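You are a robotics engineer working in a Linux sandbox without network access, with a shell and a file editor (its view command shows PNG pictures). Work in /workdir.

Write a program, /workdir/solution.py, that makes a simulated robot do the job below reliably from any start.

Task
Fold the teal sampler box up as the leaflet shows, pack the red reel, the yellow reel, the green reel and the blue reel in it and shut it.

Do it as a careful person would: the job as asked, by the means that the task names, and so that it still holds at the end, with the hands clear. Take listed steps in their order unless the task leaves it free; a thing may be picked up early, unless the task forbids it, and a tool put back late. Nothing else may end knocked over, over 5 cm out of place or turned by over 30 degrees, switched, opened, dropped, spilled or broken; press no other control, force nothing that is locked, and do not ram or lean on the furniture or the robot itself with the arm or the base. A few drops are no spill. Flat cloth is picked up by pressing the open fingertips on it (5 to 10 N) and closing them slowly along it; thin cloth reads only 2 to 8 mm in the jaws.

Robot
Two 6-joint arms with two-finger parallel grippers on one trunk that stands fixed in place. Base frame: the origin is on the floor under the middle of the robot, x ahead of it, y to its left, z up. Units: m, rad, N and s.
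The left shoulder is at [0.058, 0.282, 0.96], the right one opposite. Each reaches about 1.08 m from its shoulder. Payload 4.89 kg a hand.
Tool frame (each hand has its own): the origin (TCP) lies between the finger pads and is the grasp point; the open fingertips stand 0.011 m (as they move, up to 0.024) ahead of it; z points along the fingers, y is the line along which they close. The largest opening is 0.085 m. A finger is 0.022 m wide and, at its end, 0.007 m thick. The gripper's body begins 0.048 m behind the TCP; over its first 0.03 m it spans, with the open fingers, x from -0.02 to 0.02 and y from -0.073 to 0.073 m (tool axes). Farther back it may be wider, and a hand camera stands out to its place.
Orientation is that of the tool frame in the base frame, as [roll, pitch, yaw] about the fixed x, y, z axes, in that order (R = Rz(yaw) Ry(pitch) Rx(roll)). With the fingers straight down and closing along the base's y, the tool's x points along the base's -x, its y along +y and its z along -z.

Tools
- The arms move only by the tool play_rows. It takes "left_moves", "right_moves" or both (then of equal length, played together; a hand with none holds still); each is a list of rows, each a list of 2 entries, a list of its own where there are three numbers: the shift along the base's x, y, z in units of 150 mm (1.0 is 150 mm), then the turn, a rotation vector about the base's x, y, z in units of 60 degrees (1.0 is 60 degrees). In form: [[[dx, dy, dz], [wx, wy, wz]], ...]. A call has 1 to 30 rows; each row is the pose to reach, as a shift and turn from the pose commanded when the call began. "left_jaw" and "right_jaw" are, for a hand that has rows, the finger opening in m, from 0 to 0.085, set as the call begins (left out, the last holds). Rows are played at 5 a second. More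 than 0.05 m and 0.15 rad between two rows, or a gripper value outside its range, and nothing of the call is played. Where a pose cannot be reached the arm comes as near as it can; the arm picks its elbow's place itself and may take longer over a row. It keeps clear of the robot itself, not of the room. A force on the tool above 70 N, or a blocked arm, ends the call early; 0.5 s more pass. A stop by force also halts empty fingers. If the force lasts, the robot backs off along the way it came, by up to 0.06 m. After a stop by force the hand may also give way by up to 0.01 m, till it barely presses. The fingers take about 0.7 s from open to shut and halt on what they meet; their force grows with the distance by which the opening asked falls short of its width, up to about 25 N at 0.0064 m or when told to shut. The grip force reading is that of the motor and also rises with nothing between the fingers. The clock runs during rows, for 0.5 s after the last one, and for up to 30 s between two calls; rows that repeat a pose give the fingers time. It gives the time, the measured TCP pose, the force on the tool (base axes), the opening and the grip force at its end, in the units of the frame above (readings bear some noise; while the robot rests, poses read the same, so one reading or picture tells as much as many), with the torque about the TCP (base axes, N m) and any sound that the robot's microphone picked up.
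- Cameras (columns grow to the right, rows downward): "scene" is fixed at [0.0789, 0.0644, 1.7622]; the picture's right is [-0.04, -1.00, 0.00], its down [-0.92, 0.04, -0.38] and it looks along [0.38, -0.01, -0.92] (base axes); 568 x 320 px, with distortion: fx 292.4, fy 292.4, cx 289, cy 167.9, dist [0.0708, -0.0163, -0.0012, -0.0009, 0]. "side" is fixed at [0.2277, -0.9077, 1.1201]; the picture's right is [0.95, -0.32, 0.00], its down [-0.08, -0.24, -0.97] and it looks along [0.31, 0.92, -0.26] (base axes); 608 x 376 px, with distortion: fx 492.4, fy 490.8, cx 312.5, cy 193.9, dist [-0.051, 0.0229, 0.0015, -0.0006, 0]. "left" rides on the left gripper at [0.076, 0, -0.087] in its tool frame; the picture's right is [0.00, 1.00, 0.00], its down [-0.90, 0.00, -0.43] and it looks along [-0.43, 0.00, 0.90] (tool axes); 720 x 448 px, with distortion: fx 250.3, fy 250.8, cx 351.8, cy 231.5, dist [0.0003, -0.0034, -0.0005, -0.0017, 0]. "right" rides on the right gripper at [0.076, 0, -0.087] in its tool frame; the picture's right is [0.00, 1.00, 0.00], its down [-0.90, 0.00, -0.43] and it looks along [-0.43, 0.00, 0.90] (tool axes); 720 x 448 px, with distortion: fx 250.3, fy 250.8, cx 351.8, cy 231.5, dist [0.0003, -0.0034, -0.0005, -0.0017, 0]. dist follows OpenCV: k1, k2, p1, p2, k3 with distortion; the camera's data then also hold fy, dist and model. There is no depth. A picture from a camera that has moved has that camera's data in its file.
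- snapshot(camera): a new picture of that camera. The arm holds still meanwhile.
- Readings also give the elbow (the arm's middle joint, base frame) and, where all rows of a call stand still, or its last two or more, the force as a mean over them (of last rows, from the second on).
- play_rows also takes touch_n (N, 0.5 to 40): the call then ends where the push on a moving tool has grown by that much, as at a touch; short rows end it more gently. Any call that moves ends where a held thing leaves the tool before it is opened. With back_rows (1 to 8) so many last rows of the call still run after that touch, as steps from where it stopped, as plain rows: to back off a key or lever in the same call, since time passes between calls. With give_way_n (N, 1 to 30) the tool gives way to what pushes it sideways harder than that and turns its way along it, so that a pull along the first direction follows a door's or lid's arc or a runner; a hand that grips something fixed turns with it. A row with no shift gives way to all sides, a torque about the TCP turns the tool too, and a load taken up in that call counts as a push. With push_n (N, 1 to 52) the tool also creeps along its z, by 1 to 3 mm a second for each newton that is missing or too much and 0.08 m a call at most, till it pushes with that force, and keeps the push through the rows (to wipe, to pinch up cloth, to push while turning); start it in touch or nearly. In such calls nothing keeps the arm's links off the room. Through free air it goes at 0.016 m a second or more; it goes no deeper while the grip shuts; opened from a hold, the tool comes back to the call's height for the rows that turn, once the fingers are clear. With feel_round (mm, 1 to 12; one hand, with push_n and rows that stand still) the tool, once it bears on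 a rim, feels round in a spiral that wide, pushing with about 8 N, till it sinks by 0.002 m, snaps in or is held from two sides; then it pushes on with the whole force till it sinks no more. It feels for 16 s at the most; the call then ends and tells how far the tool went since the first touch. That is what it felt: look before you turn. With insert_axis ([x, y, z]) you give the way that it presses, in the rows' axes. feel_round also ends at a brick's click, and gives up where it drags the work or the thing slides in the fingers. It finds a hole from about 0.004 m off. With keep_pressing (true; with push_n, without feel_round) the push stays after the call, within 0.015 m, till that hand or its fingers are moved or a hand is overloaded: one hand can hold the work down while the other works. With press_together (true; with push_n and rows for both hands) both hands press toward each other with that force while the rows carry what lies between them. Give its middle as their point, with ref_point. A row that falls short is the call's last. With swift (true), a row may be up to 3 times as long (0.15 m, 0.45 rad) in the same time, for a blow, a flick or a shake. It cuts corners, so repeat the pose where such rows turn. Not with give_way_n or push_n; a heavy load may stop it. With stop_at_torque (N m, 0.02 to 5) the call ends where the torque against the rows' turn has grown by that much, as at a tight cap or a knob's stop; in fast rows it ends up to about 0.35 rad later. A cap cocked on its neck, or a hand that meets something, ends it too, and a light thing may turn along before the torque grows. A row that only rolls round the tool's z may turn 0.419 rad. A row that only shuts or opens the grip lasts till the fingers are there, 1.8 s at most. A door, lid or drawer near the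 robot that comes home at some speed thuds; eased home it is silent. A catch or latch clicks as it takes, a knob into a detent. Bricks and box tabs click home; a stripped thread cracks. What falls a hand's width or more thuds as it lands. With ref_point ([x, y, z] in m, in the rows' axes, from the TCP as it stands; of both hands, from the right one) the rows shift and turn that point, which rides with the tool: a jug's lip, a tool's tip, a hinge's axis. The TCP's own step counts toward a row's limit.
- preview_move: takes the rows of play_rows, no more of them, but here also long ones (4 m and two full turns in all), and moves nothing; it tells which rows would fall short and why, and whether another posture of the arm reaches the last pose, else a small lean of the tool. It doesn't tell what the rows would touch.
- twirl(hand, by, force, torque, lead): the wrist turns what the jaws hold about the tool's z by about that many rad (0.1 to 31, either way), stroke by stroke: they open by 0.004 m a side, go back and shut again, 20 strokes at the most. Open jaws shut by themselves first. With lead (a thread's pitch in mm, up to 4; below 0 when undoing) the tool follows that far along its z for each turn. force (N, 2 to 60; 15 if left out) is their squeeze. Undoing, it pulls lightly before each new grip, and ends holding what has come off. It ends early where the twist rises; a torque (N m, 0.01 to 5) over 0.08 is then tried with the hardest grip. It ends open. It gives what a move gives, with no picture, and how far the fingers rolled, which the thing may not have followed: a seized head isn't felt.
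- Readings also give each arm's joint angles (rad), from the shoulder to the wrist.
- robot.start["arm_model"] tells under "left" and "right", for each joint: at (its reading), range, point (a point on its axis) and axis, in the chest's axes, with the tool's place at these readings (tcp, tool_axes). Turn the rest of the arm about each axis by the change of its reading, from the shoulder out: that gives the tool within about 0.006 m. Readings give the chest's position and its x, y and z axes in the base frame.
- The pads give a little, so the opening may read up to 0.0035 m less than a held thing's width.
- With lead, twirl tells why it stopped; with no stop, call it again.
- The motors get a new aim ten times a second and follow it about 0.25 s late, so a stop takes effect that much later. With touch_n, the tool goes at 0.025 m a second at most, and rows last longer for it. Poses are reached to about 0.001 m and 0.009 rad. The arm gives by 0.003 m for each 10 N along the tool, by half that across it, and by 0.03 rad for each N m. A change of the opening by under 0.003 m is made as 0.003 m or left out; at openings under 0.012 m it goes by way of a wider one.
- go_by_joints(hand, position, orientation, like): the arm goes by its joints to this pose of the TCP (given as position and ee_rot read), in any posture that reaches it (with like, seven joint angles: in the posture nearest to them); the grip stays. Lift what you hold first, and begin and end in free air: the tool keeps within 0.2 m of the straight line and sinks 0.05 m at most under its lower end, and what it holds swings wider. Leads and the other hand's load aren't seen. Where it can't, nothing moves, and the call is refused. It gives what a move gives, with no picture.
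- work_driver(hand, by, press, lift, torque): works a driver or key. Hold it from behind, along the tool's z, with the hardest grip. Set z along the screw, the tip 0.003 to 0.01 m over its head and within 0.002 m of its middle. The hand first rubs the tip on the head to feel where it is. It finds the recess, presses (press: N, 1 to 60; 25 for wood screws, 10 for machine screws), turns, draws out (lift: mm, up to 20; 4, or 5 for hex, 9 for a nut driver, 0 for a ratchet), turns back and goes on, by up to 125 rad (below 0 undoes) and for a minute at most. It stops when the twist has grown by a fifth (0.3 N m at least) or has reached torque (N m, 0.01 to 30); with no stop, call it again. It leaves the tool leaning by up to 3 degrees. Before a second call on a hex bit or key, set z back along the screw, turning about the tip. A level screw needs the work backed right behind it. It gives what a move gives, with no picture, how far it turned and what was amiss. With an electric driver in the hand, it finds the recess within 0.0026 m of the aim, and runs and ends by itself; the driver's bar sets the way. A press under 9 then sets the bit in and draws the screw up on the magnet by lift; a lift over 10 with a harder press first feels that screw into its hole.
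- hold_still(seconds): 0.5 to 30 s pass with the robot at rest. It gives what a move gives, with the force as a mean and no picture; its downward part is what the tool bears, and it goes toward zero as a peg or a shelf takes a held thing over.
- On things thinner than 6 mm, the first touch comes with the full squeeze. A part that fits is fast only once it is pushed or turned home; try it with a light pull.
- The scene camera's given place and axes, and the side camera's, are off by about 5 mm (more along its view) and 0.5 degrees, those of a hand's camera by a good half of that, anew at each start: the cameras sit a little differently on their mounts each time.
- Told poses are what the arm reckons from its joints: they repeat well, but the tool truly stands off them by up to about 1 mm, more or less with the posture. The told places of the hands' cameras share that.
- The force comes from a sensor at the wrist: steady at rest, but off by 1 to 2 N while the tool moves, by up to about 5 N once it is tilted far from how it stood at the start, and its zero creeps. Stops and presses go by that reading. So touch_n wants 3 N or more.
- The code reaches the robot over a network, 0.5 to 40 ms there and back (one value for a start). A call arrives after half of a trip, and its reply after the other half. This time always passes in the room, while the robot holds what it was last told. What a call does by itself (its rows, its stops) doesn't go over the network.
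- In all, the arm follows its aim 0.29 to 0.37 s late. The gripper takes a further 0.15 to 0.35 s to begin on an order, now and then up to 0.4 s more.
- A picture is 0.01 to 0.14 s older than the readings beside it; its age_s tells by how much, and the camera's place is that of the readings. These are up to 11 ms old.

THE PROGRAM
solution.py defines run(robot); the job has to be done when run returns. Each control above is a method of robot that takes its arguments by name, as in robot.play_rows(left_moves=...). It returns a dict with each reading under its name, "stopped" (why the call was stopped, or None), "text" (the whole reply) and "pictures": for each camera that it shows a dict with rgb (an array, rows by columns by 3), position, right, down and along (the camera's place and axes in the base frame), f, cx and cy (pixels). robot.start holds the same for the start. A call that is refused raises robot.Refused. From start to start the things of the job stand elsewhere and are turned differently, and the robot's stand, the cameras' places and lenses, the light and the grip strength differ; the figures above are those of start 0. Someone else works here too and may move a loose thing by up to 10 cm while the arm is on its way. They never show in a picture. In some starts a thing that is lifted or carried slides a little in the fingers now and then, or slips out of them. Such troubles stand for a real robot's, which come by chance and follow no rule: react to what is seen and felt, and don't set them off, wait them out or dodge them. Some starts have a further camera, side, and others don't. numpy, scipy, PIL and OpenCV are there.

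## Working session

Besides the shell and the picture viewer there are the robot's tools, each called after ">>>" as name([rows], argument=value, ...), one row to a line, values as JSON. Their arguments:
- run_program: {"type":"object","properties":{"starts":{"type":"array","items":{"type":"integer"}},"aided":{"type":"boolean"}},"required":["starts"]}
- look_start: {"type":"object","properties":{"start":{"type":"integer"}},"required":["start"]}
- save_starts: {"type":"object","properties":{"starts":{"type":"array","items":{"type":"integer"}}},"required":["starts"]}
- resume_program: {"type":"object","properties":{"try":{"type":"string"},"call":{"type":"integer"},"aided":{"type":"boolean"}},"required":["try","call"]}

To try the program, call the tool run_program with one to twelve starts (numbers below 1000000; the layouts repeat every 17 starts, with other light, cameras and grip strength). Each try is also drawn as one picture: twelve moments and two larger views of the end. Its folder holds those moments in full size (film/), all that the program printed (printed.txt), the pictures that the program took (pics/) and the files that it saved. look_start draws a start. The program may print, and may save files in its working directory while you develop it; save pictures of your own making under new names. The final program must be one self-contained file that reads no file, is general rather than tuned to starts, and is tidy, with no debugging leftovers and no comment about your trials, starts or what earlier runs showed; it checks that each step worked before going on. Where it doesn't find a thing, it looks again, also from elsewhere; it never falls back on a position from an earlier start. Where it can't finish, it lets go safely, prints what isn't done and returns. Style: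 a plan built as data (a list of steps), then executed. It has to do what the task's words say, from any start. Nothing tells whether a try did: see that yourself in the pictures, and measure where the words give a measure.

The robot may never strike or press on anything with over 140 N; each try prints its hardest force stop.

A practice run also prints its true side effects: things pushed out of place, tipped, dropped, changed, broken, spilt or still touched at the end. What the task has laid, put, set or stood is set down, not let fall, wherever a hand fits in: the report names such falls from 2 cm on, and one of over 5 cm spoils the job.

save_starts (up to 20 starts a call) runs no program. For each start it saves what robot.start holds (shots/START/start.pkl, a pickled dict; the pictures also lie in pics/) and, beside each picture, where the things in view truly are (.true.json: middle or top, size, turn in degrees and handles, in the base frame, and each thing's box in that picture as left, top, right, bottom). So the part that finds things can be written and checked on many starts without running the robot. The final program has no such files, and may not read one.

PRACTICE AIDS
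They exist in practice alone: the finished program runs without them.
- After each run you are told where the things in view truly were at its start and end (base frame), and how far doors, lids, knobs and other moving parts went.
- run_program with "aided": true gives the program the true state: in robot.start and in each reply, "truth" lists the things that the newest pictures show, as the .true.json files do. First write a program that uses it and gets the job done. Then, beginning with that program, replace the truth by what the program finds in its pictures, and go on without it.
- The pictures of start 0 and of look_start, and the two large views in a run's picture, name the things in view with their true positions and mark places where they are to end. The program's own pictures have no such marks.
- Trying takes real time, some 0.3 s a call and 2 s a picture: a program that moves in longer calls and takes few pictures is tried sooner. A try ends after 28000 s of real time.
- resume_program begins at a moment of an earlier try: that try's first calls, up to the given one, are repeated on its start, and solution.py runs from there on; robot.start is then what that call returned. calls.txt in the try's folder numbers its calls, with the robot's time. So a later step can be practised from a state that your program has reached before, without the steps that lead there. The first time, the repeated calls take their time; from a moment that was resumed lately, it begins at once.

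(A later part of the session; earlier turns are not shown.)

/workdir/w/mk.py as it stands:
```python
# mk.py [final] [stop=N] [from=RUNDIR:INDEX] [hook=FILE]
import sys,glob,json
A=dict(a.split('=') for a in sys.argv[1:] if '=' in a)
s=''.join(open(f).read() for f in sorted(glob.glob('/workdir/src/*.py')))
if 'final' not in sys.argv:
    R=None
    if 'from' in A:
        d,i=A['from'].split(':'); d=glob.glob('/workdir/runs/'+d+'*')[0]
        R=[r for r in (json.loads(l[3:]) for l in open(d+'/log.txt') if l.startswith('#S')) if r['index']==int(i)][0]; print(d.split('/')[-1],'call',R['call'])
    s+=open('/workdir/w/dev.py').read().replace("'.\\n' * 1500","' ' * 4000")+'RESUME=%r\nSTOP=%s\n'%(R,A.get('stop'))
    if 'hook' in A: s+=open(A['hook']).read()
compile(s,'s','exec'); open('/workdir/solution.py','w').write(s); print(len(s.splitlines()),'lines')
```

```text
truly, at the start (base frame, m): teal sampler box middle [0.426, -0.114, 0.746], turned -88.0 degrees; red reel middle [0.243, -0.002, 0.761], turned 136.0 degrees; teal sampler box inside top [0.428, -0.114, 0.748], turned -88.0 degrees; yellow reel middle [0.314, 0.057, 0.761], turned -95.0 degrees; green reel middle [0.459, 0.056, 0.761], turned -83.0 degrees; blue reel middle [0.562, 0.034, 0.761], turned -47.0 degrees; light switch rocker middle [0.886, -0.25, 1.143], turned to 7.0 degrees (shut -7.0, open 7.0); corner post middle [0.57, 0.185, 0.768], turned -90.0 degrees; end board middle [0.515, 0.11, 0.765], turned 0.0 degrees; corner post middle [0.57, 0.235, 0.768], turned -90.0 degrees; corner post middle [0.57, 0.285, 0.768], turned -90.0 degrees; side rail middle [0.62, 0.26, 0.753], turned -90.0 degrees; corner post middle [0.57, 0.335, 0.768], turned -90.0 degrees; side rail middle [0.668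, 0.26, 0.753], turned -90.0 degrees; teal sampler box right lid wing middle [0.615, -0.203, 0.746], turned to 0.0 degrees (shut 90.0, open 0.0); show tray middle [0.391, 0.26, 0.757], turned -90.0 degrees
truly, at the end (base frame, m): teal sampler box middle [0.388, -0.149, 0.746], turned -86.0 degrees; red reel middle [0.369, -0.183, 0.764], turned -175.0 degrees; teal sampler box inside top [0.39, -0.149, 0.748], turned -86.0 degrees; yellow reel middle [0.424, -0.179, 0.764], turned -47.0 degrees; green reel middle [0.364, -0.118, 0.764], turned -58.0 degrees; blue reel middle [0.42, -0.113, 0.764], turned 26.0 degrees; teal sampler box right lid wing middle [0.397, -0.224, 0.775], turned to 94.7 degrees (shut 90.0, open 0.0); teal sampler box left lid wing middle [0.388, -0.073, 0.775], turned to 94.4 degrees (shut 90.0, open 0.0); teal sampler box right side middle [0.394, -0.231, 0.769], turned to 89.1 degrees (shut 90.0, open 0.0); teal sampler box left back ear middle [0.453, -0.089, 0.769], turned to 89.4 degrees (shut 90.0, open 0.0); teal sampler box left side middle [0.383, -0.067, 0.769], turned to 89.1 degrees (shut 90.0, open 0.0); teal sampler box right back ear middle [0.46, -0.201, 0.769], turned to 89.4 degrees (shut 90.0, open 0.0); teal sampler box lid middle [0.396, -0.149, 0.792], turned to 92.4 degrees (shut 90.0, open 0.0); teal sampler box back wall middle [0.461, -0.145, 0.769], turned to 87.2 degrees (shut 90.0, open 0.0); teal sampler box right front ear middle [0.324, -0.207, 0.769], turned to 89.6 degrees (shut 90.0, open 0.0); teal sampler box wall top middle [0.32, -0.154, 0.792], turned to 80.4 degrees (shut 90.0, open 0.0)
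truly, parts that move: light switch rocker turns from -7 (shut) to 7 (open) degrees: 7 at the start, 7 to 7 on the way, 7 at the end; teal sampler box right lid wing turns from 90 (shut) to 0 (open) degrees: 0 at the start, 0 to 171.3 on the way, 94.7 at the end; teal sampler box left back ear turns from 90 (shut) to 0 (open) degrees: 0 at the start, -45.8 to 167 on the way, 89.4 at the end; teal sampler box right back ear turns from 90 (shut) to 0 (open) degrees: 0 at the start, -54.2 to 166.9 on the way, 89.4 at the end; teal sampler box right side turns from 90 (shut) to 0 (open) degrees: 0 at the start, 0 to 153.3 on the way, 89.1 at the end; teal sampler box left side turns from 90 (shut) to 0 (open) degrees: 0 at the start, 0 to 150.9 on the way, 89.1 at the end; teal sampler box left lid wing turns from 90 (shut) to 0 (open) degrees: 0 at the start, 0 to 169.6 on the way, 94.4 at the end; teal sampler box back wall turns from 90 (shut) to 0 (open) degrees: -0 at the start, -0.6 to 90.5 on the way, 87.2 at the end
The box is folded, packed and shut.

start 1004: the program ran to its end; ended at 431 s after 219 calls; force stops 0; side effects: none; picture: runs/044_start1004/film.png
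truly, at the start (base frame, m): teal sampler box middle [0.546, -0.007, 0.746], turned -96.0 degrees; red reel middle [0.444, 0.173, 0.761], turned -43.0 degrees; teal sampler box inside top [0.548, -0.007, 0.748], turned -96.0 degrees; yellow reel middle [0.782, 0.162, 0.761], turned 96.0 degrees; green reel middle [0.605, 0.197, 0.761], turned -83.0 degrees; blue reel middle [0.691, 0.139, 0.761], turned -107.0 degrees; teal sampler box right lid wing middle [0.721, -0.12, 0.746], turned to 0.0 degrees (shut 90.0, open 0.0); teal sampler box right back ear middle [0.629, -0.12, 0.746], turned to 0.0 degrees (shut 90.0, open 0.0); teal sampler box lid middle [0.728, -0.026, 0.746], turned to 0.0 degrees (shut 90.0, open 0.0); teal sampler box right side middle [0.535, -0.111, 0.746], turned to 0.0 degrees (shut 90.0, open 0.0); show tray middle [0.541, 0.41, 0.757], turned -90.0 degrees; teal sampler box back wall middle [0.64, -0.017, 0.746], turned to -0.0 degrees (shut 90.0, open 0.0); teal sampler box lid flap middle [0.812, -0.034, 0.746], turned to 0.0 degrees (shut 90.0, open 0.0); corner post middle [0.72, 0.385, 0.768], turned -90.0 degrees; corner post middle [0.72, 0.435, 0.768], turned -90.0 degrees; corner post middle [0.72, 0.335, 0.768], turned -90.0 degrees
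truly, at the end (base frame, m): teal sampler box middle [0.534, -0.007, 0.746], turned -94.0 degrees; red reel middle [0.506, -0.038, 0.764], turned -3.0 degrees; teal sampler box inside top [0.536, -0.008, 0.748], turned -94.0 degrees; yellow reel middle [0.562, -0.043, 0.764], turned 134.0 degrees; green reel middle [0.511, 0.027, 0.764], turned -66.0 degrees; blue reel middle [0.566, 0.022, 0.764], turned -67.0 degrees; teal sampler box left lid wing middle [0.544, 0.068, 0.775], turned to 93.6 degrees (shut 90.0, open 0.0); teal sampler box right lid wing middle [0.533, -0.083, 0.775], turned to 93.6 degrees (shut 90.0, open 0.0); teal sampler box right back ear middle [0.598, -0.069, 0.769], turned to 89.5 degrees (shut 90.0, open 0.0); teal sampler box left side middle [0.54, 0.074, 0.769], turned to 89.1 degrees (shut 90.0, open 0.0); teal sampler box right side middle [0.528, -0.089, 0.769], turned to 89.1 degrees (shut 90.0, open 0.0); teal sampler box left back ear middle [0.607, 0.044, 0.769], turned to 89.5 degrees (shut 90.0, open 0.0); teal sampler box lid middle [0.541, -0.008, 0.792], turned to 92.6 degrees (shut 90.0, open 0.0); teal sampler box back wall middle [0.607, -0.013, 0.769], turned to 87.2 degrees (shut 90.0, open 0.0); teal sampler box left front ear middle [0.47, 0.051, 0.769], turned to 89.6 degrees (shut 90.0, open 0.0); teal sampler box wall top middle [0.466, -0.002, 0.792], turned to 80.2 degrees (shut 90.0, open 0.0)
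truly, parts that move: teal sampler box right lid wing turns from 90 (shut) to 0 (open) degrees: 0 at the start, 0 to 168.4 on the way, 93.6 at the end; teal sampler box right back ear turns from 90 (shut) to 0 (open) degrees: 0 at the start, -56 to 167.1 on the way, 89.5 at the end; teal sampler box lid turns from 90 (shut) to 0 (open) degrees: 0 at the start, -0.1 to 92.6 on the way, 92.6 at the end; teal sampler box right side turns from 90 (shut) to 0 (open) degrees: 0 at the start, 0 to 153.8 on the way, 89.1 at the end; teal sampler box back wall turns from 90 (shut) to 0 (open) degrees: -0 at the start, -0.6 to 90.5 on the way, 87.2 at the end; teal sampler box lid flap turns from 90 (shut) to 0 (open) degrees: 0 at the start, 0 to 125.1 on the way, 86.9 at the end; teal sampler box left back ear turns from 90 (shut) to 0 (open) degrees: 0 at the start, -49 to 167 on the way, 89.5 at the end; teal sampler box left side turns from 90 (shut) to 0 (open) degrees: 0 at the start, 0 to 151.8 on the way, 89.1 at the end
The box is folded, packed and shut.

start 1005: the program ran to its end; ended at 444 s after 222 calls; force stops 0; side effects: none; picture: runs/044_start1005/film.png
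truly, at the start (base frame, m): teal sampler box middle [0.567, -0.058, 0.746], turned -103.0 degrees; red reel middle [0.443, 0.15, 0.761], turned 85.0 degrees; teal sampler box inside top [0.569, -0.059, 0.748], turned -103.0 degrees; yellow reel middle [0.531, 0.153, 0.761], turned -93.0 degrees; green reel middle [0.602, 0.155, 0.761], turned -94.0 degrees; blue reel middle [0.683, 0.106, 0.761], turned -100.0 degrees; teal sampler box right back ear middle [0.635, -0.181, 0.746], turned to 0.0 degrees (shut 90.0, open 0.0); show tray middle [0.541, 0.36, 0.757], turned -90.0 degrees; teal sampler box right lid wing middle [0.727, -0.192, 0.746], turned to 0.0 degrees (shut 90.0, open 0.0); teal sampler box right side middle [0.544, -0.16, 0.746], turned to 0.0 degrees (shut 90.0, open 0.0); teal sampler box back wall middle [0.659, -0.08, 0.746], turned to -0.0 degrees (shut 90.0, open 0.0); end board middle [0.48, 0.21, 0.765], turned 0.0 degrees; teal sampler box lid middle [0.746, -0.1, 0.746], turned to 0.0 degrees (shut 90.0, open 0.0); end board middle [0.665, 0.21, 0.765], turned 0.0 degrees; corner post middle [0.72, 0.335, 0.768], turned -90.0 degrees; corner post middle [0.72, 0.285, 0.768], turned -90.0 degrees
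truly, at the end (base frame, m): teal sampler box middle [0.538, -0.017, 0.746], turned -103.0 degrees; red reel middle [0.508, -0.043, 0.764], turned 117.0 degrees; teal sampler box inside top [0.54, -0.017, 0.748], turned -103.0 degrees; yellow reel middle [0.564, -0.056, 0.764], turned -62.0 degrees; green reel middle [0.525, 0.021, 0.764], turned -87.0 degrees; blue reel middle [0.579, 0.008, 0.764], turned -92.0 degrees; teal sampler box left lid wing middle [0.56, 0.056, 0.776], turned to 92.8 degrees (shut 90.0, open 0.0); teal sampler box right back ear middle [0.592, -0.087, 0.769], turned to 89.3 degrees (shut 90.0, open 0.0); teal sampler box left side middle [0.557, 0.063, 0.769], turned to 89.0 degrees (shut 90.0, open 0.0); teal sampler box right lid wing middle [0.525, -0.092, 0.776], turned to 93.8 degrees (shut 90.0, open 0.0); teal sampler box right side middle [0.52, -0.096, 0.769], turned to 89.0 degrees (shut 90.0, open 0.0); teal sampler box left back ear middle [0.618, 0.022, 0.769], turned to 89.3 degrees (shut 90.0, open 0.0); teal sampler box lid middle [0.545, -0.018, 0.792], turned to 92.0 degrees (shut 90.0, open 0.0); teal sampler box back wall middle [0.609, -0.033, 0.769], turned to 87.1 degrees (shut 90.0, open 0.0); teal sampler box left front ear middle [0.484, 0.051, 0.769], turned to 89.6 degrees (shut 90.0, open 0.0); teal sampler box wall top middle [0.472, -0.001, 0.792], turned to 84.3 degrees (shut 90.0, open 0.0)
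truly, parts that move: teal sampler box right back ear turns from 90 (shut) to 0 (open) degrees: 0 at the start, -50.1 to 168.8 on the way, 89.3 at the end; teal sampler box right lid wing turns from 90 (shut) to 0 (open) degrees: 0 at the start, 0 to 169.7 on the way, 93.8 at the end; teal sampler box right side turns from 90 (shut) to 0 (open) degrees: 0 at the start, 0 to 152.1 on the way, 89 at the end; teal sampler box back wall turns from 90 (shut) to 0 (open) degrees: -0 at the start, -0.7 to 90.5 on the way, 87.1 at the end; teal sampler box lid turns from 90 (shut) to 0 (open) degrees: 0 at the start, -0.7 to 92 on the way, 92 at the end; teal sampler box left back ear turns from 90 (shut) to 0 (open) degrees: 0 at the start, -42.4 to 167.3 on the way, 89.3 at the end; teal sampler box left side turns from 90 (shut) to 0 (open) degrees: 0 at the start, 0 to 150.1 on the way, 89 at the end; teal sampler box left lid wing turns from 90 (shut) to 0 (open) degrees: 0 at the start, 0 to 167.5 on the way, 92.8 at the end
The box is folded, packed and shut.

start 1006: the program ran to its end; ended at 632 s after 344 calls; force stops 0; side effects: green reel was let fall 2 cm into its place; picture: runs/044_start1006/film.png
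truly, at the start (base frame, m): teal sampler box middle [0.421, 0.0, 0.746], turned -90.0 degrees; red reel middle [0.26, 0.142, 0.761], turned -161.0 degrees; teal sampler box inside top [0.423, 0.0, 0.748], turned -90.0 degrees; yellow reel middle [0.359, 0.176, 0.761], turned -84.0 degrees; green reel middle [0.469, 0.205, 0.761], turned -97.0 degrees; blue reel middle [0.551, 0.201, 0.761], turned -110.0 degrees; corner post middle [0.57, 0.435, 0.768], turned -90.0 degrees; corner post middle [0.57, 0.385, 0.768], turned -90.0 degrees; corner post middle [0.57, 0.485, 0.768], turned -90.0 degrees; side rail middle [0.62, 0.41, 0.753], turned -90.0 degrees; corner post middle [0.57, 0.335, 0.768], turned -90.0 degrees; teal sampler box right lid wing middle [0.606, -0.096, 0.746], turned to 0.0 degrees (shut 90.0, open 0.0); side rail middle [0.668, 0.41, 0.753], turned -90.0 degrees; teal sampler box right back ear middle [0.514, -0.105, 0.746], turned to 0.0 degrees (shut 90.0, open 0.0); show tray leaflet middle [0.804, 0.525, 0.884], turned -90.0 degrees; teal sampler box lid middle [0.604, -0.002, 0.746], turned to 0.0 degrees (shut 90.0, open 0.0)
truly, at the end (base frame, m): teal sampler box middle [0.365, 0.002, 0.746], turned -90.0 degrees; red reel middle [0.342, -0.032, 0.764], turned -70.0 degrees; teal sampler box inside top [0.366, 0.002, 0.748], turned -90.0 degrees; yellow reel middle [0.388, -0.021, 0.764], turned 48.0 degrees; green reel middle [0.334, 0.05, 0.764], turned -51.0 degrees; blue reel middle [0.39, 0.046, 0.764], turned -65.0 degrees; teal sampler box left lid wing middle [0.516, 0.078, 0.829], turned to 95.0 degrees (shut 90.0, open 0.0); teal sampler box right lid wing middle [0.517, -0.073, 0.829], turned to 94.4 degrees (shut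 90.0, open 0.0); teal sampler box lid flap middle [0.573, 0.003, 0.874], turned to 62.3 degrees (shut 90.0, open 0.0); teal sampler box lid middle [0.525, 0.003, 0.814], turned to 4.6 degrees (shut 90.0, open 0.0); teal sampler box left back ear middle [0.434, 0.059, 0.769], turned to 86.6 degrees (shut 90.0, open 0.0); teal sampler box right back ear middle [0.434, -0.054, 0.769], turned to 89.0 degrees (shut 90.0, open 0.0); teal sampler box back wall middle [0.455, 0.002, 0.759], turned to 34.7 degrees (shut 90.0, open 0.0); end board middle [0.515, 0.26, 0.765], turned 0.0 degrees; teal sampler box right side middle [0.365, -0.08, 0.769], turned to 88.8 degrees (shut 90.0, open 0.0); teal sampler box left side middle [0.364, 0.084, 0.769], turned to 88.8 degrees (shut 90.0, open 0.0)
truly, parts that move: teal sampler box right lid wing turns from 90 (shut) to 0 (open) degrees: 0 at the start, 0 to 170 on the way, 94.4 at the end; teal sampler box right back ear turns from 90 (shut) to 0 (open) degrees: 0 at the start, -52.4 to 171.5 on the way, 89 at the end; teal sampler box lid turns from 90 (shut) to 0 (open) degrees: 0 at the start, -2.2 to 15.7 on the way, 4.6 at the end; teal sampler box left back ear turns from 90 (shut) to 0 (open) degrees: 0 at the start, -53 to 167.6 on the way, 86.6 at the end; teal sampler box right side turns from 90 (shut) to 0 (open) degrees: 0 at the start, 0 to 152.7 on the way, 88.8 at the end; teal sampler box left side turns from 90 (shut) to 0 (open) degrees: 0 at the start, 0 to 152.9 on the way, 88.8 at the end; teal sampler box back wall turns from 90 (shut) to 0 (open) degrees: -0 at the start, -0.7 to 90.6 on the way, 34.7 at the end; teal sampler box left lid wing turns from 90 (shut) to 0 (open) degrees: 0 at the start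, 0 to 169.4 on the way, 95 at the end
pack the yellow reel: the reel has been moved
check the reels: the reel isn't in the fingers
check the reels: the red reel had to be set again
check the reels: the reel isn't to be seen
check the reels: the reel isn't to be seen
check the reels: the reel isn't to be seen
Not done: check the reels; shut the lid.

start 1007: the program ran to its end; ended at 416 s after 214 calls; force stops 0; side effects: none; picture: runs/044_start1007/film.png
truly, at the start (base frame, m): teal sampler box middle [0.381, -0.18, 0.746], turned -101.0 degrees; red reel middle [0.276, 0.024, 0.761], turned 145.0 degrees; teal sampler box inside top [0.383, -0.181, 0.748], turned -101.0 degrees; yellow reel middle [0.361, 0.027, 0.761], turned -65.0 degrees; green reel middle [0.44, 0.063, 0.761], turned -92.0 degrees; blue reel middle [0.533, 0.056, 0.761], turned -36.0 degrees; teal sampler box right lid wing middle [0.545, -0.309, 0.746], turned to 0.0 degrees (shut 90.0, open 0.0); teal sampler box lid middle [0.561, -0.216, 0.746], turned to -0.0 degrees (shut 90.0, open 0.0); teal sampler box lid flap middle [0.644, -0.233, 0.746], turned to 0.0 degrees (shut 90.0, open 0.0); corner post middle [0.57, 0.185, 0.768], turned -90.0 degrees; corner post middle [0.57, 0.235, 0.768], turned -90.0 degrees; teal sampler box right back ear middle [0.453, -0.301, 0.746], turned to 0.0 degrees (shut 90.0, open 0.0); end board middle [0.515, 0.11, 0.765], turned 0.0 degrees; corner post middle [0.57, 0.285, 0.768], turned -90.0 degrees; teal sampler box back wall middle [0.474, -0.199, 0.746], turned to -0.0 degrees (shut 90.0, open 0.0); side rail middle [0.62, 0.26, 0.753], turned -90.0 degrees
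truly, at the end (base frame, m): teal sampler box middle [0.403, -0.173, 0.746], turned -100.0 degrees; red reel middle [0.372, -0.202, 0.764], turned 180.0 degrees; teal sampler box inside top [0.404, -0.174, 0.748], turned -100.0 degrees; yellow reel middle [0.427, -0.212, 0.764], turned -31.0 degrees; green reel middle [0.384, -0.136, 0.764], turned -81.0 degrees; blue reel middle [0.439, -0.146, 0.764], turned -26.0 degrees; teal sampler box left lid wing middle [0.42, -0.099, 0.776], turned to 93.2 degrees (shut 90.0, open 0.0); teal sampler box right back ear middle [0.46, -0.241, 0.769], turned to 89.4 degrees (shut 90.0, open 0.0); teal sampler box left side middle [0.417, -0.093, 0.769], turned to 89.0 degrees (shut 90.0, open 0.0); teal sampler box right lid wing middle [0.393, -0.249, 0.776], turned to 94.2 degrees (shut 90.0, open 0.0); teal sampler box right side middle [0.388, -0.254, 0.769], turned to 89.0 degrees (shut 90.0, open 0.0); teal sampler box left back ear middle [0.48, -0.13, 0.769], turned to 89.4 degrees (shut 90.0, open 0.0); teal sampler box lid middle [0.41, -0.175, 0.793], turned to 91.9 degrees (shut 90.0, open 0.0); teal sampler box back wall middle [0.474, -0.187, 0.769], turned to 87.1 degrees (shut 90.0, open 0.0); teal sampler box left front ear middle [0.345, -0.109, 0.77], turned to 89.6 degrees (shut 90.0, open 0.0); teal sampler box wall top middle [0.335, -0.161, 0.792], turned to 79.8 degrees (shut 90.0, open 0.0)
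truly, parts that move: teal sampler box right lid wing turns from 90 (shut) to 0 (open) degrees: 0 at the start, -0.1 to 169.9 on the way, 94.2 at the end; teal sampler box lid turns from 90 (shut) to 0 (open) degrees: -0 at the start, -1.5 to 91.9 on the way, 91.9 at the end; teal sampler box lid flap turns from 90 (shut) to 0 (open) degrees: 0 at the start, 0 to 124 on the way, 87.5 at the end; teal sampler box right back ear turns from 90 (shut) to 0 (open) degrees: 0 at the start, -54.1 to 165.7 on the way, 89.4 at the end; teal sampler box back wall turns from 90 (shut) to 0 (open) degrees: -0 at the start, -0.6 to 90.6 on the way, 87.1 at the end; teal sampler box left side turns from 90 (shut) to 0 (open) degrees: 0 at the start, 0 to 150.5 on the way, 89 at the end; teal sampler box left back ear turns from 90 (shut) to 0 (open) degrees: 0 at the start, -43.9 to 168.3 on the way, 89.4 at the end; teal sampler box right side turns from 90 (shut) to 0 (open) degrees: -0 at the start, -0 to 153.2 on the way, 89 at the end
The box is folded, packed and shut.

start 1008: the program ran to its end; ended at 265 s after 129 calls; force stops 0; side effects: none; picture: runs/044_start1008/film.png
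truly, at the start (base frame, m): teal sampler box middle [0.406, -0.078, 0.746], turned -97.0 degrees; red reel middle [0.332, 0.13, 0.761], turned -52.0 degrees; teal sampler box inside top [0.407, -0.078, 0.748], turned -97.0 degrees; yellow reel middle [0.618, 0.081, 0.761], turned 95.0 degrees; green reel middle [0.422, 0.13, 0.761], turned -91.0 degrees; blue reel middle [0.55, 0.154, 0.761], turned -68.0 degrees; teal sampler box lid middle [0.587, -0.1, 0.746], turned to 0.0 degrees (shut 90.0, open 0.0); teal sampler box back wall middle [0.499, -0.09, 0.746], turned to -0.0 degrees (shut 90.0, open 0.0); teal sampler box right lid wing middle [0.579, -0.194, 0.746], turned to 0.0 degrees (shut 90.0, open 0.0); teal sampler box right back ear middle [0.486, -0.193, 0.746], turned to 0.0 degrees (shut 90.0, open 0.0); teal sampler box left lid wing middle [0.602, -0.008, 0.746], turned to 0.0 degrees (shut 90.0, open 0.0); teal sampler box lid flap middle [0.671, -0.111, 0.746], turned to 0.0 degrees (shut 90.0, open 0.0); teal sampler box left back ear middle [0.511, 0.014, 0.746], turned to 0.0 degrees (shut 90.0, open 0.0); show tray leaflet middle [0.804, 0.475, 0.884], turned -90.0 degrees; corner post middle [0.57, 0.385, 0.768], turned -90.0 degrees; corner post middle [0.57, 0.435, 0.768], turned -90.0 degrees
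truly, at the end (base frame, m): teal sampler box middle [0.426, -0.085, 0.746], turned -103.0 degrees; red reel middle [0.332, 0.13, 0.761], turned -52.0 degrees; teal sampler box inside top [0.428, -0.085, 0.748], turned -103.0 degrees; yellow reel middle [0.618, 0.081, 0.761], turned 95.0 degrees; green reel middle [0.422, 0.13, 0.761], turned -91.0 degrees; blue reel middle [0.55, 0.154, 0.761], turned -68.0 degrees; teal sampler box inner wall middle [0.346, -0.067, 0.794], turned to 70.4 degrees (shut 90.0, open 0.0); teal sampler box wall top middle [0.325, -0.062, 0.782], turned to 42.4 degrees (shut 90.0, open 0.0); teal sampler box left front ear middle [0.369, -0.017, 0.769], turned to 85.9 degrees (shut 90.0, open 0.0); teal sampler box right front ear middle [0.346, -0.122, 0.77], turned to 85.7 degrees (shut 90.0, open 0.0); teal sampler box front wall middle [0.341, -0.066, 0.763], turned to 45.5 degrees (shut 90.0, open 0.0); teal sampler box right side middle [0.408, -0.165, 0.769], turned to 88.8 degrees (shut 90.0, open 0.0); teal sampler box left side middle [0.444, -0.005, 0.769], turned to 89.1 degrees (shut 90.0, open 0.0); teal sampler box right back ear middle [0.482, -0.156, 0.769], turned to 86.4 degrees (shut 90.0, open 0.0); teal sampler box left back ear middle [0.507, -0.045, 0.769], turned to 85.7 degrees (shut 90.0, open 0.0); teal sampler box back wall middle [0.518, -0.106, 0.747], turned to 0.1 degrees (shut 90.0, open 0.0)
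truly, parts that move: teal sampler box lid turns from 90 (shut) to 0 (open) degrees: 0 at the start, 0 to 0 on the way, 0 at the end; teal sampler box back wall turns from 90 (shut) to 0 (open) degrees: -0 at the start, -0.7 to 0.3 on the way, 0.1 at the end; teal sampler box right lid wing turns from 90 (shut) to 0 (open) degrees: 0 at the start, 0 to 0 on the way, -0 at the end; teal sampler box right back ear turns from 90 (shut) to 0 (open) degrees: 0 at the start, -50.3 to 167.2 on the way, 86.4 at the end; teal sampler box left lid wing turns from 90 (shut) to 0 (open) degrees: 0 at the start, 0 to 0 on the way, -0 at the end; teal sampler box lid flap turns from 90 (shut) to 0 (open) degrees: 0 at the start, 0 to 0 on the way, 0 at the end; teal sampler box left back ear turns from 90 (shut) to 0 (open) degrees: 0 at the start, -52.3 to 166.1 on the way, 85.7 at the end; teal sampler box left side turns from 90 (shut) to 0 (open) degrees: 0 at the start, 0 to 152.7 on the way, 89.1 at the end
fold the front wall up and lock it: the tabs didn't click home
fold the front wall up and lock it: the double wall isn't between the fingers
fold the front wall up and lock it: the double wall isn't between the fingers
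Not done: fold the front wall up and lock it; make room for the lid; crease the right wing; crease the left wing; crease the flap; fold the back wall up; pack the red reel; pack the yellow reel; pack the green reel; pack the blue reel; check the reels; shut the lid.

start 1009: the program ran to its end; ended at 427 s after 215 calls; force stops 0; side effects: none; picture: runs/044_start1009/film.png
truly, at the start (base frame, m): teal sampler box middle [0.453, -0.126, 0.746], turned -99.0 degrees; red reel middle [0.369, 0.11, 0.761], turned -96.0 degrees; teal sampler box inside top [0.454, -0.126, 0.748], turned -99.0 degrees; yellow reel middle [0.497, 0.071, 0.761], turned -114.0 degrees; green reel middle [0.596, 0.046, 0.761], turned -81.0 degrees; blue reel middle [0.349, 0.042, 0.761], turned 5.0 degrees; corner post middle [0.67, 0.285, 0.768], turned -90.0 degrees; corner post middle [0.67, 0.235, 0.768], turned -90.0 degrees; corner post middle [0.67, 0.335, 0.768], turned -90.0 degrees; side rail middle [0.72, 0.31, 0.753], turned -90.0 degrees; corner post middle [0.67, 0.385, 0.768], turned -90.0 degrees; teal sampler box right lid wing middle [0.621, -0.249, 0.746], turned to 0.0 degrees (shut 90.0, open 0.0); side rail middle [0.768, 0.31, 0.753], turned -90.0 degrees; teal sampler box right back ear middle [0.528, -0.244, 0.746], turned to 0.0 degrees (shut 90.0, open 0.0); end board middle [0.615, 0.16, 0.765], turned 0.0 degrees; teal sampler box lid middle [0.634, -0.156, 0.746], turned to -0.0 degrees (shut 90.0, open 0.0)
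truly, at the end (base frame, m): teal sampler box middle [0.482, -0.119, 0.746], turned -98.0 degrees; red reel middle [0.454, -0.148, 0.764], turned 31.0 degrees; teal sampler box inside top [0.484, -0.119, 0.748], turned -98.0 degrees; yellow reel middle [0.51, -0.155, 0.764], turned -77.0 degrees; green reel middle [0.463, -0.082, 0.764], turned -20.0 degrees; blue reel middle [0.519, -0.091, 0.764], turned 62.0 degrees; teal sampler box left lid wing middle [0.497, -0.044, 0.775], turned to 94.7 degrees (shut 90.0, open 0.0); teal sampler box right back ear middle [0.542, -0.184, 0.769], turned to 89.4 degrees (shut 90.0, open 0.0); teal sampler box right lid wing middle [0.476, -0.194, 0.775], turned to 94.0 degrees (shut 90.0, open 0.0); teal sampler box left side middle [0.494, -0.038, 0.769], turned to 89.1 degrees (shut 90.0, open 0.0); teal sampler box right side middle [0.471, -0.2, 0.769], turned to 89.1 degrees (shut 90.0, open 0.0); teal sampler box left back ear middle [0.558, -0.073, 0.769], turned to 89.4 degrees (shut 90.0, open 0.0); teal sampler box lid middle [0.489, -0.12, 0.792], turned to 92.5 degrees (shut 90.0, open 0.0); teal sampler box back wall middle [0.554, -0.129, 0.769], turned to 87.2 degrees (shut 90.0, open 0.0); teal sampler box left front ear middle [0.422, -0.056, 0.769], turned to 89.6 degrees (shut 90.0, open 0.0); teal sampler box wall top middle [0.415, -0.109, 0.792], turned to 80.8 degrees (shut 90.0, open 0.0)
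truly, parts that move: teal sampler box right lid wing turns from 90 (shut) to 0 (open) degrees: 0 at the start, 0 to 171.2 on the way, 94 at the end; teal sampler box right back ear turns from 90 (shut) to 0 (open) degrees: 0 at the start, -53 to 167.4 on the way, 89.4 at the end; teal sampler box lid turns from 90 (shut) to 0 (open) degrees: -0 at the start, -1.4 to 92.5 on the way, 92.5 at the end; teal sampler box left back ear turns from 90 (shut) to 0 (open) degrees: 0 at the start, -48.3 to 166.3 on the way, 89.4 at the end; teal sampler box left side turns from 90 (shut) to 0 (open) degrees: 0 at the start, 0 to 151.6 on the way, 89.1 at the end; teal sampler box right side turns from 90 (shut) to 0 (open) degrees: 0 at the start, 0 to 152.9 on the way, 89.1 at the end; teal sampler box back wall turns from 90 (shut) to 0 (open) degrees: -0 at the start, -0.6 to 90.5 on the way, 87.2 at the end; teal sampler box left lid wing turns from 90 (shut) to 0 (open) degrees: 0 at the start, 0 to 170.2 on the way, 94.7 at the end
The box is folded, packed and shut.

start 1010: the program ran to its end; ended at 406 s after 206 calls; force stops 0; side effects: none; picture: runs/044_start1010/film.png
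truly, at the start (base frame, m): teal sampler box middle [0.526, -0.167, 0.746], turned 70.0 degrees; red reel middle [0.286, 0.053, 0.761], turned -97.0 degrees; teal sampler box inside top [0.524, -0.166, 0.748], turned 70.0 degrees; yellow reel middle [0.355, 0.058, 0.761], turned -86.0 degrees; green reel middle [0.456, 0.023, 0.761], turned -82.0 degrees; blue reel middle [0.546, 0.002, 0.761], turned 173.0 degrees; end board middle [0.515, 0.11, 0.765], turned 0.0 degrees; corner post middle [0.57, 0.185, 0.768], turned -90.0 degrees; light switch rocker middle [0.886, -0.25, 1.143], turned to 7.0 degrees (shut -7.0, open 7.0); corner post middle [0.57, 0.235, 0.768], turned -90.0 degrees; teal sampler box inner wall middle [0.663, -0.217, 0.746], turned to 0.0 degrees (shut 90.0, open 0.0); teal sampler box left front ear middle [0.581, -0.298, 0.746], turned to -0.0 degrees (shut 90.0, open 0.0); teal sampler box wall top middle [0.639, -0.208, 0.746], turned to -0.0 degrees (shut 90.0, open 0.0); teal sampler box front wall middle [0.615, -0.199, 0.746], turned to -0.0 degrees (shut 90.0, open 0.0); corner post middle [0.57, 0.285, 0.768], turned -90.0 degrees; side rail middle [0.62, 0.26, 0.753], turned -90.0 degrees
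truly, at the end (base frame, m): teal sampler box middle [0.525, -0.168, 0.746], turned 68.0 degrees; red reel middle [0.535, -0.207, 0.764], turned 15.0 degrees; teal sampler box inside top [0.523, -0.167, 0.748], turned 68.0 degrees; yellow reel middle [0.483, -0.186, 0.764], turned -63.0 degrees; green reel middle [0.56, -0.146, 0.764], turned 6.0 degrees; blue reel middle [0.508, -0.124, 0.764], turned 172.0 degrees; teal sampler box right lid wing middle [0.55, -0.096, 0.775], turned to 94.9 degrees (shut 90.0, open 0.0); teal sampler box wall top middle [0.589, -0.194, 0.792], turned to 81.0 degrees (shut 90.0, open 0.0); teal sampler box left front ear middle [0.568, -0.243, 0.769], turned to 89.6 degrees (shut 90.0, open 0.0); teal sampler box right side middle [0.556, -0.092, 0.769], turned to 89.1 degrees (shut 90.0, open 0.0); teal sampler box lid flap middle [0.581, -0.191, 0.774], turned to 87.1 degrees (shut 90.0, open 0.0); teal sampler box left lid wing middle [0.493, -0.236, 0.775], turned to 94.6 degrees (shut 90.0, open 0.0); teal sampler box inner wall middle [0.585, -0.192, 0.77], turned to 98.0 degrees (shut 90.0, open 0.0); teal sampler box front wall middle [0.592, -0.195, 0.769], turned to 89.4 degrees (shut 90.0, open 0.0); teal sampler box left side middle [0.494, -0.244, 0.769], turned to 89.1 degrees (shut 90.0, open 0.0); teal sampler box lid middle [0.518, -0.165, 0.792], turned to 92.4 degrees (shut 90.0, open 0.0)
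truly, parts that move: light switch rocker turns from -7 (shut) to 7 (open) degrees: 7 at the start, 7 to 7 on the way, 7 at the end; teal sampler box inner wall turns from 90 (shut) to 0 (open) degrees: 0 at the start, 0 to 122 on the way, 98 at the end; teal sampler box left front ear turns from 90 (shut) to 0 (open) degrees: -0 at the start, -58 to 155.5 on the way, 89.6 at the end; teal sampler box wall top turns from 90 (shut) to 0 (open) degrees: -0 at the start, -0 to 81.2 on the way, 81 at the end; teal sampler box front wall turns from 90 (shut) to 0 (open) degrees: -0 at the start, -0.2 to 90.7 on the way, 89.4 at the end; teal sampler box right back ear turns from 90 (shut) to 0 (open) degrees: 0 at the start, -42.7 to 166 on the way, 89.5 at the end; teal sampler box left side turns from 90 (shut) to 0 (open) degrees: 0 at the start, 0 to 154.4 on the way, 89.1 at the end; teal sampler box right side turns from 90 (shut) to 0 (open) degrees: 0 at the start, 0 to 150.2 on the way, 89.1 at the end
The box is folded, packed and shut.

start 1011: the program ran to its end; ended at 440 s after 227 calls; force stops 0; side effects: none; picture: runs/044_start1011/film.png
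truly, at the start (base frame, m): teal sampler box middle [0.368, -0.108, 0.746], turned -86.0 degrees; red reel middle [0.283, 0.112, 0.761], turned -91.0 degrees; teal sampler box inside top [0.37, -0.108, 0.748], turned -86.0 degrees; yellow reel middle [0.376, 0.09, 0.761], turned -69.0 degrees; green reel middle [0.596, 0.081, 0.761], turned 33.0 degrees; blue reel middle [0.503, 0.083, 0.761], turned -157.0 degrees; corner post middle [0.57, 0.285, 0.768], turned -90.0 degrees; corner post middle [0.57, 0.235, 0.768], turned -90.0 degrees; corner post middle [0.57, 0.335, 0.768], turned -90.0 degrees; side rail middle [0.62, 0.31, 0.753], turned -90.0 degrees; corner post middle [0.57, 0.385, 0.768], turned -90.0 degrees; side rail middle [0.668, 0.31, 0.753], turned -90.0 degrees; end board middle [0.515, 0.16, 0.765], turned 0.0 degrees; teal sampler box right lid wing middle [0.56, -0.189, 0.746], turned to 0.0 degrees (shut 90.0, open 0.0); show tray leaflet middle [0.804, 0.425, 0.884], turned -90.0 degrees; teal sampler box lid flap middle [0.635, -0.09, 0.746], turned to 0.0 degrees (shut 90.0, open 0.0)
truly, at the end (base frame, m): teal sampler box middle [0.383, -0.108, 0.746], turned -84.0 degrees; red reel middle [0.363, -0.144, 0.764], turned -40.0 degrees; teal sampler box inside top [0.385, -0.108, 0.748], turned -84.0 degrees; yellow reel middle [0.419, -0.138, 0.764], turned -19.0 degrees; green reel middle [0.357, -0.078, 0.764], turned 85.0 degrees; blue reel middle [0.412, -0.072, 0.764], turned -130.0 degrees; teal sampler box right lid wing middle [0.395, -0.183, 0.775], turned to 94.6 degrees (shut 90.0, open 0.0); teal sampler box left lid wing middle [0.38, -0.032, 0.775], turned to 94.5 degrees (shut 90.0, open 0.0); teal sampler box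 right side middle [0.391, -0.189, 0.769], turned to 89.1 degrees (shut 90.0, open 0.0); teal sampler box left back ear middle [0.446, -0.045, 0.769], turned to 89.3 degrees (shut 90.0, open 0.0); teal sampler box left side middle [0.375, -0.026, 0.769], turned to 89.1 degrees (shut 90.0, open 0.0); teal sampler box right back ear middle [0.457, -0.157, 0.769], turned to 89.3 degrees (shut 90.0, open 0.0); teal sampler box lid middle [0.39, -0.107, 0.792], turned to 92.4 degrees (shut 90.0, open 0.0); teal sampler box back wall middle [0.455, -0.101, 0.769], turned to 87.2 degrees (shut 90.0, open 0.0); teal sampler box right front ear middle [0.32, -0.168, 0.769], turned to 89.6 degrees (shut 90.0, open 0.0); teal sampler box wall top middle [0.315, -0.115, 0.792], turned to 87.1 degrees (shut 90.0, open 0.0)
truly, parts that move: teal sampler box right lid wing turns from 90 (shut) to 0 (open) degrees: 0 at the start, 0 to 170.3 on the way, 94.6 at the end; teal sampler box lid flap turns from 90 (shut) to 0 (open) degrees: 0 at the start, 0 to 126.7 on the way, 87.1 at the end; teal sampler box left back ear turns from 90 (shut) to 0 (open) degrees: 0 at the start, -46.1 to 167.7 on the way, 89.3 at the end; teal sampler box right back ear turns from 90 (shut) to 0 (open) degrees: 0 at the start, -58.9 to 166.2 on the way, 89.3 at the end; teal sampler box right side turns from 90 (shut) to 0 (open) degrees: 0 at the start, 0 to 154.6 on the way, 89.1 at the end; teal sampler box left side turns from 90 (shut) to 0 (open) degrees: 0 at the start, 0 to 151 on the way, 89.1 at the end; teal sampler box left lid wing turns from 90 (shut) to 0 (open) degrees: 0 at the start, 0 to 170 on the way, 94.5 at the end; teal sampler box back wall turns from 90 (shut) to 0 (open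) degrees: -0 at the start, -0.6 to 90.6 on the way, 87.2 at the end
The box is folded, packed and shut.
```

```bash
cd /workdir && python3 w/mk.py && cat runs/044_start1008/calls.txt | sed -n 70,105p | cut -c1-200
```

```text
1380 lines
70 142.4 s play_rows
71 144.9 s play_rows
72 148.9 s play_rows
73 150.7 s play_rows
74 157.3 s play_rows
75 159.9 s play_rows
76 161.3 s play_rows
77 163.9 s play_rows
78 165.6 s play_rows
79 167.4 s play_rows
80 169.4 s play_rows
81 171.0 s play_rows
82 172.6 s play_rows
83 174.2 s play_rows
84 175.8 s play_rows
85 177.4 s play_rows
86 179.1 s play_rows
87 181.4 s play_rows
88 183.0 s play_rows
89 184.6 s play_rows
90 186.1 s play_rows
91 186.9 s play_rows
92 188.5 s play_rows
93 188.5 s snapshot
94 188.6 s snapshot
95 191.4 s play_rows
96 194.8 s play_rows
97 196.6 s play_rows
98 204.8 s play_rows
99 207.4 s play_rows
100 208.8 s play_rows
101 211.4 s play_rows
102 213.6 s play_rows
103 215.0 s play_rows
104 216.6 s play_rows
105 217.9 s play_rows
```

>>> run_program(starts=[1006,1008,1000], aided=true)

```text
start 1006: the program ran to its end; ended at 443 s after 219 calls; force stops 0; side effects: none; picture: runs/045_start1006/film.png
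truly, at the start (base frame, m): teal sampler box middle [0.421, 0.0, 0.746], turned -90.0 degrees; red reel middle [0.26, 0.142, 0.761], turned -161.0 degrees; teal sampler box inside top [0.423, 0.0, 0.748], turned -90.0 degrees; yellow reel middle [0.359, 0.176, 0.761], turned -84.0 degrees; green reel middle [0.469, 0.205, 0.761], turned -97.0 degrees; blue reel middle [0.551, 0.201, 0.761], turned -110.0 degrees; corner post middle [0.57, 0.435, 0.768], turned -90.0 degrees; corner post middle [0.57, 0.385, 0.768], turned -90.0 degrees; corner post middle [0.57, 0.485, 0.768], turned -90.0 degrees; side rail middle [0.62, 0.41, 0.753], turned -90.0 degrees; corner post middle [0.57, 0.335, 0.768], turned -90.0 degrees; teal sampler box right lid wing middle [0.606, -0.096, 0.746], turned to 0.0 degrees (shut 90.0, open 0.0); side rail middle [0.668, 0.41, 0.753], turned -90.0 degrees; teal sampler box right back ear middle [0.514, -0.105, 0.746], turned to 0.0 degrees (shut 90.0, open 0.0); show tray leaflet middle [0.804, 0.525, 0.884], turned -90.0 degrees; teal sampler box lid middle [0.604, -0.002, 0.746], turned to 0.0 degrees (shut 90.0, open 0.0)
truly, at the end (base frame, m): teal sampler box middle [0.372, -0.008, 0.746], turned -89.0 degrees; red reel middle [0.348, -0.043, 0.764], turned -115.0 degrees; teal sampler box inside top [0.374, -0.008, 0.748], turned -89.0 degrees; yellow reel middle [0.405, -0.042, 0.764], turned -38.0 degrees; green reel middle [0.347, 0.023, 0.764], turned -50.0 degrees; blue reel middle [0.403, 0.024, 0.764], turned -64.0 degrees; teal sampler box right lid wing middle [0.378, -0.084, 0.775], turned to 94.3 degrees (shut 90.0, open 0.0); teal sampler box left lid wing middle [0.375, 0.068, 0.775], turned to 93.9 degrees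 (shut 90.0, open 0.0); teal sampler box right side middle [0.374, -0.09, 0.769], turned to 89.1 degrees (shut 90.0, open 0.0); teal sampler box left back ear middle [0.44, 0.05, 0.769], turned to 89.4 degrees (shut 90.0, open 0.0); teal sampler box left side middle [0.371, 0.074, 0.769], turned to 89.1 degrees (shut 90.0, open 0.0); teal sampler box right back ear middle [0.442, -0.063, 0.769], turned to 89.4 degrees (shut 90.0, open 0.0); teal sampler box lid middle [0.38, -0.008, 0.792], turned to 92.6 degrees (shut 90.0, open 0.0); teal sampler box back wall middle [0.445, -0.006, 0.769], turned to 87.2 degrees (shut 90.0, open 0.0); teal sampler box right front ear middle [0.305, -0.063, 0.769], turned to 89.6 degrees (shut 90.0, open 0.0); teal sampler box left front ear middle [0.303, 0.044, 0.769], turned to 89.6 degrees (shut 90.0, open 0.0)
truly, parts that move: teal sampler box right lid wing turns from 90 (shut) to 0 (open) degrees: 0 at the start, 0 to 170.5 on the way, 94.3 at the end; teal sampler box right back ear turns from 90 (shut) to 0 (open) degrees: 0 at the start, -50.2 to 168.4 on the way, 89.4 at the end; teal sampler box lid turns from 90 (shut) to 0 (open) degrees: 0 at the start, -1.6 to 92.6 on the way, 92.6 at the end; teal sampler box left back ear turns from 90 (shut) to 0 (open) degrees: 0 at the start, -53.9 to 166.2 on the way, 89.4 at the end; teal sampler box right side turns from 90 (shut) to 0 (open) degrees: 0 at the start, 0 to 152.2 on the way, 89.1 at the end; teal sampler box left side turns from 90 (shut) to 0 (open) degrees: 0 at the start, 0 to 153.2 on the way, 89.1 at the end; teal sampler box back wall turns from 90 (shut) to 0 (open) degrees: -0 at the start, -0.7 to 90.6 on the way, 87.2 at the end; teal sampler box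 left lid wing turns from 90 (shut) to 0 (open) degrees: 0 at the start, 0 to 168.9 on the way, 93.9 at the end
DONE 443.1

start 1008: the program ran to its end; ended at 454 s after 232 calls; force stops 0; side effects: none; picture: runs/045_start1008/film.png
truly, at the start (base frame, m): teal sampler box middle [0.406, -0.078, 0.746], turned -97.0 degrees; red reel middle [0.332, 0.13, 0.761], turned -52.0 degrees; teal sampler box inside top [0.407, -0.078, 0.748], turned -97.0 degrees; yellow reel middle [0.618, 0.081, 0.761], turned 95.0 degrees; green reel middle [0.422, 0.13, 0.761], turned -91.0 degrees; blue reel middle [0.55, 0.154, 0.761], turned -68.0 degrees; teal sampler box lid middle [0.587, -0.1, 0.746], turned to 0.0 degrees (shut 90.0, open 0.0); teal sampler box back wall middle [0.499, -0.09, 0.746], turned to -0.0 degrees (shut 90.0, open 0.0); teal sampler box right lid wing middle [0.579, -0.194, 0.746], turned to 0.0 degrees (shut 90.0, open 0.0); teal sampler box right back ear middle [0.486, -0.193, 0.746], turned to 0.0 degrees (shut 90.0, open 0.0); teal sampler box left lid wing middle [0.602, -0.008, 0.746], turned to 0.0 degrees (shut 90.0, open 0.0); teal sampler box lid flap middle [0.671, -0.111, 0.746], turned to 0.0 degrees (shut 90.0, open 0.0); teal sampler box left back ear middle [0.511, 0.014, 0.746], turned to 0.0 degrees (shut 90.0, open 0.0); show tray leaflet middle [0.804, 0.475, 0.884], turned -90.0 degrees; corner post middle [0.57, 0.385, 0.768], turned -90.0 degrees; corner post middle [0.57, 0.435, 0.768], turned -90.0 degrees
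truly, at the end (base frame, m): teal sampler box middle [0.383, -0.07, 0.746], turned -95.0 degrees; red reel middle [0.356, -0.101, 0.764], turned -12.0 degrees; teal sampler box inside top [0.384, -0.07, 0.748], turned -95.0 degrees; yellow reel middle [0.411, -0.106, 0.764], turned 136.0 degrees; green reel middle [0.361, -0.035, 0.764], turned -51.0 degrees; blue reel middle [0.417, -0.04, 0.764], turned -28.0 degrees; teal sampler box left lid wing middle [0.393, 0.005, 0.775], turned to 94.1 degrees (shut 90.0, open 0.0); teal sampler box right lid wing middle [0.38, -0.146, 0.775], turned to 94.3 degrees (shut 90.0, open 0.0); teal sampler box right back ear middle [0.446, -0.132, 0.769], turned to 89.3 degrees (shut 90.0, open 0.0); teal sampler box left side middle [0.39, 0.011, 0.769], turned to 89.1 degrees (shut 90.0, open 0.0); teal sampler box right side middle [0.376, -0.152, 0.769], turned to 89.1 degrees (shut 90.0, open 0.0); teal sampler box left back ear middle [0.456, -0.02, 0.769], turned to 89.3 degrees (shut 90.0, open 0.0); teal sampler box lid middle [0.39, -0.071, 0.792], turned to 92.4 degrees (shut 90.0, open 0.0); teal sampler box back wall middle [0.455, -0.076, 0.769], turned to 87.2 degrees (shut 90.0, open 0.0); teal sampler box left front ear middle [0.319, -0.011, 0.769], turned to 89.6 degrees (shut 90.0, open 0.0); teal sampler box wall top middle [0.314, -0.064, 0.792], turned to 86.2 degrees (shut 90.0, open 0.0)
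truly, parts that move: teal sampler box lid turns from 90 (shut) to 0 (open) degrees: 0 at the start, 0 to 92.4 on the way, 92.4 at the end; teal sampler box back wall turns from 90 (shut) to 0 (open) degrees: -0 at the start, -0.6 to 90.5 on the way, 87.2 at the end; teal sampler box right lid wing turns from 90 (shut) to 0 (open) degrees: 0 at the start, 0 to 170 on the way, 94.3 at the end; teal sampler box right back ear turns from 90 (shut) to 0 (open) degrees: 0 at the start, -53.2 to 168.4 on the way, 89.3 at the end; teal sampler box left lid wing turns from 90 (shut) to 0 (open) degrees: 0 at the start, 0 to 169.6 on the way, 94.1 at the end; teal sampler box lid flap turns from 90 (shut) to 0 (open) degrees: 0 at the start, 0 to 126.3 on the way, 87 at the end; teal sampler box left back ear turns from 90 (shut) to 0 (open) degrees: 0 at the start, -53 to 166.5 on the way, 89.3 at the end; teal sampler box left side turns from 90 (shut) to 0 (open) degrees: 0 at the start, 0 to 152.9 on the way, 89.1 at the end
DONE 454.3

start 1000: the program ran to its end; ended at 455 s after 227 calls; force stops 0; side effects: none; picture: runs/045_start1000/film.png
truly, at the start (base frame, m): teal sampler box middle [0.426, -0.18, 0.746], turned -106.0 degrees; red reel middle [0.295, 0.013, 0.761], turned -83.0 degrees; teal sampler box inside top [0.427, -0.181, 0.748], turned -106.0 degrees; yellow reel middle [0.382, 0.003, 0.761], turned 134.0 degrees; green reel middle [0.614, -0.004, 0.761], turned -55.0 degrees; blue reel middle [0.461, 0.001, 0.761], turned -80.0 degrees; corner post middle [0.57, 0.185, 0.768], turned -90.0 degrees; corner post middle [0.57, 0.135, 0.768], turned -90.0 degrees; corner post middle [0.57, 0.235, 0.768], turned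 -90.0 degrees; side rail middle [0.62, 0.21, 0.753], turned -90.0 degrees; corner post middle [0.57, 0.285, 0.768], turned -90.0 degrees; end board middle [0.515, 0.06, 0.765], turned 0.0 degrees; side rail middle [0.668, 0.21, 0.753], turned -90.0 degrees; teal sampler box right lid wing middle [0.579, -0.321, 0.746], turned to 0.0 degrees (shut 90.0, open 0.0); light switch rocker middle [0.886, -0.3, 1.143], turned to 7.0 degrees (shut -7.0, open 7.0); teal sampler box right back ear middle [0.488, -0.306, 0.746], turned to 0.0 degrees (shut 90.0, open 0.0)
truly, at the end (base frame, m): teal sampler box middle [0.403, -0.181, 0.746], turned -103.0 degrees; red reel middle [0.372, -0.207, 0.764], turned -52.0 degrees; teal sampler box inside top [0.405, -0.181, 0.748], turned -103.0 degrees; yellow reel middle [0.428, -0.219, 0.764], turned 166.0 degrees; green reel middle [0.388, -0.142, 0.764], turned 43.0 degrees; blue reel middle [0.443, -0.155, 0.764], turned -72.0 degrees; teal sampler box left lid wing middle [0.424, -0.107, 0.775], turned to 91.9 degrees (shut 90.0, open 0.0); teal sampler box right back ear middle [0.457, -0.251, 0.769], turned to 89.4 degrees (shut 90.0, open 0.0); teal sampler box left side middle [0.421, -0.101, 0.769], turned to 89.0 degrees (shut 90.0, open 0.0); teal sampler box right lid wing middle [0.39, -0.256, 0.775], turned to 94.5 degrees (shut 90.0, open 0.0); teal sampler box right side middle [0.385, -0.261, 0.769], turned to 89.0 degrees (shut 90.0, open 0.0); teal sampler box lid middle [0.41, -0.182, 0.792], turned to 92.1 degrees (shut 90.0, open 0.0); teal sampler box left back ear middle [0.482, -0.141, 0.769], turned to 89.4 degrees (shut 90.0, open 0.0); teal sampler box back wall middle [0.474, -0.197, 0.769], turned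 to 87.1 degrees (shut 90.0, open 0.0); teal sampler box left front ear middle [0.348, -0.114, 0.769], turned to 89.6 degrees (shut 90.0, open 0.0); teal sampler box wall top middle [0.336, -0.166, 0.792], turned to 80.1 degrees (shut 90.0, open 0.0)
truly, parts that move: teal sampler box right lid wing turns from 90 (shut) to 0 (open) degrees: 0 at the start, 0 to 171 on the way, 94.5 at the end; light switch rocker turns from -7 (shut) to 7 (open) degrees: 7 at the start, 7 to 7 on the way, 7 at the end; teal sampler box right back ear turns from 90 (shut) to 0 (open) degrees: 0 at the start, -57 to 166.5 on the way, 89.4 at the end; teal sampler box left side turns from 90 (shut) to 0 (open) degrees: 0 at the start, 0 to 151.5 on the way, 89 at the end; teal sampler box left back ear turns from 90 (shut) to 0 (open) degrees: 0 at the start, -47.9 to 167.4 on the way, 89.4 at the end; teal sampler box back wall turns from 90 (shut) to 0 (open) degrees: -0 at the start, -0.7 to 90.6 on the way, 87.1 at the end; teal sampler box right side turns from 90 (shut) to 0 (open) degrees: 0 at the start, 0 to 154.1 on the way, 89 at the end; teal sampler box lid turns from 90 (shut) to 0 (open) degrees: 0 at the start, -2.9 to 92.1 on the way, 92.1 at the end
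DONE 454.5
```

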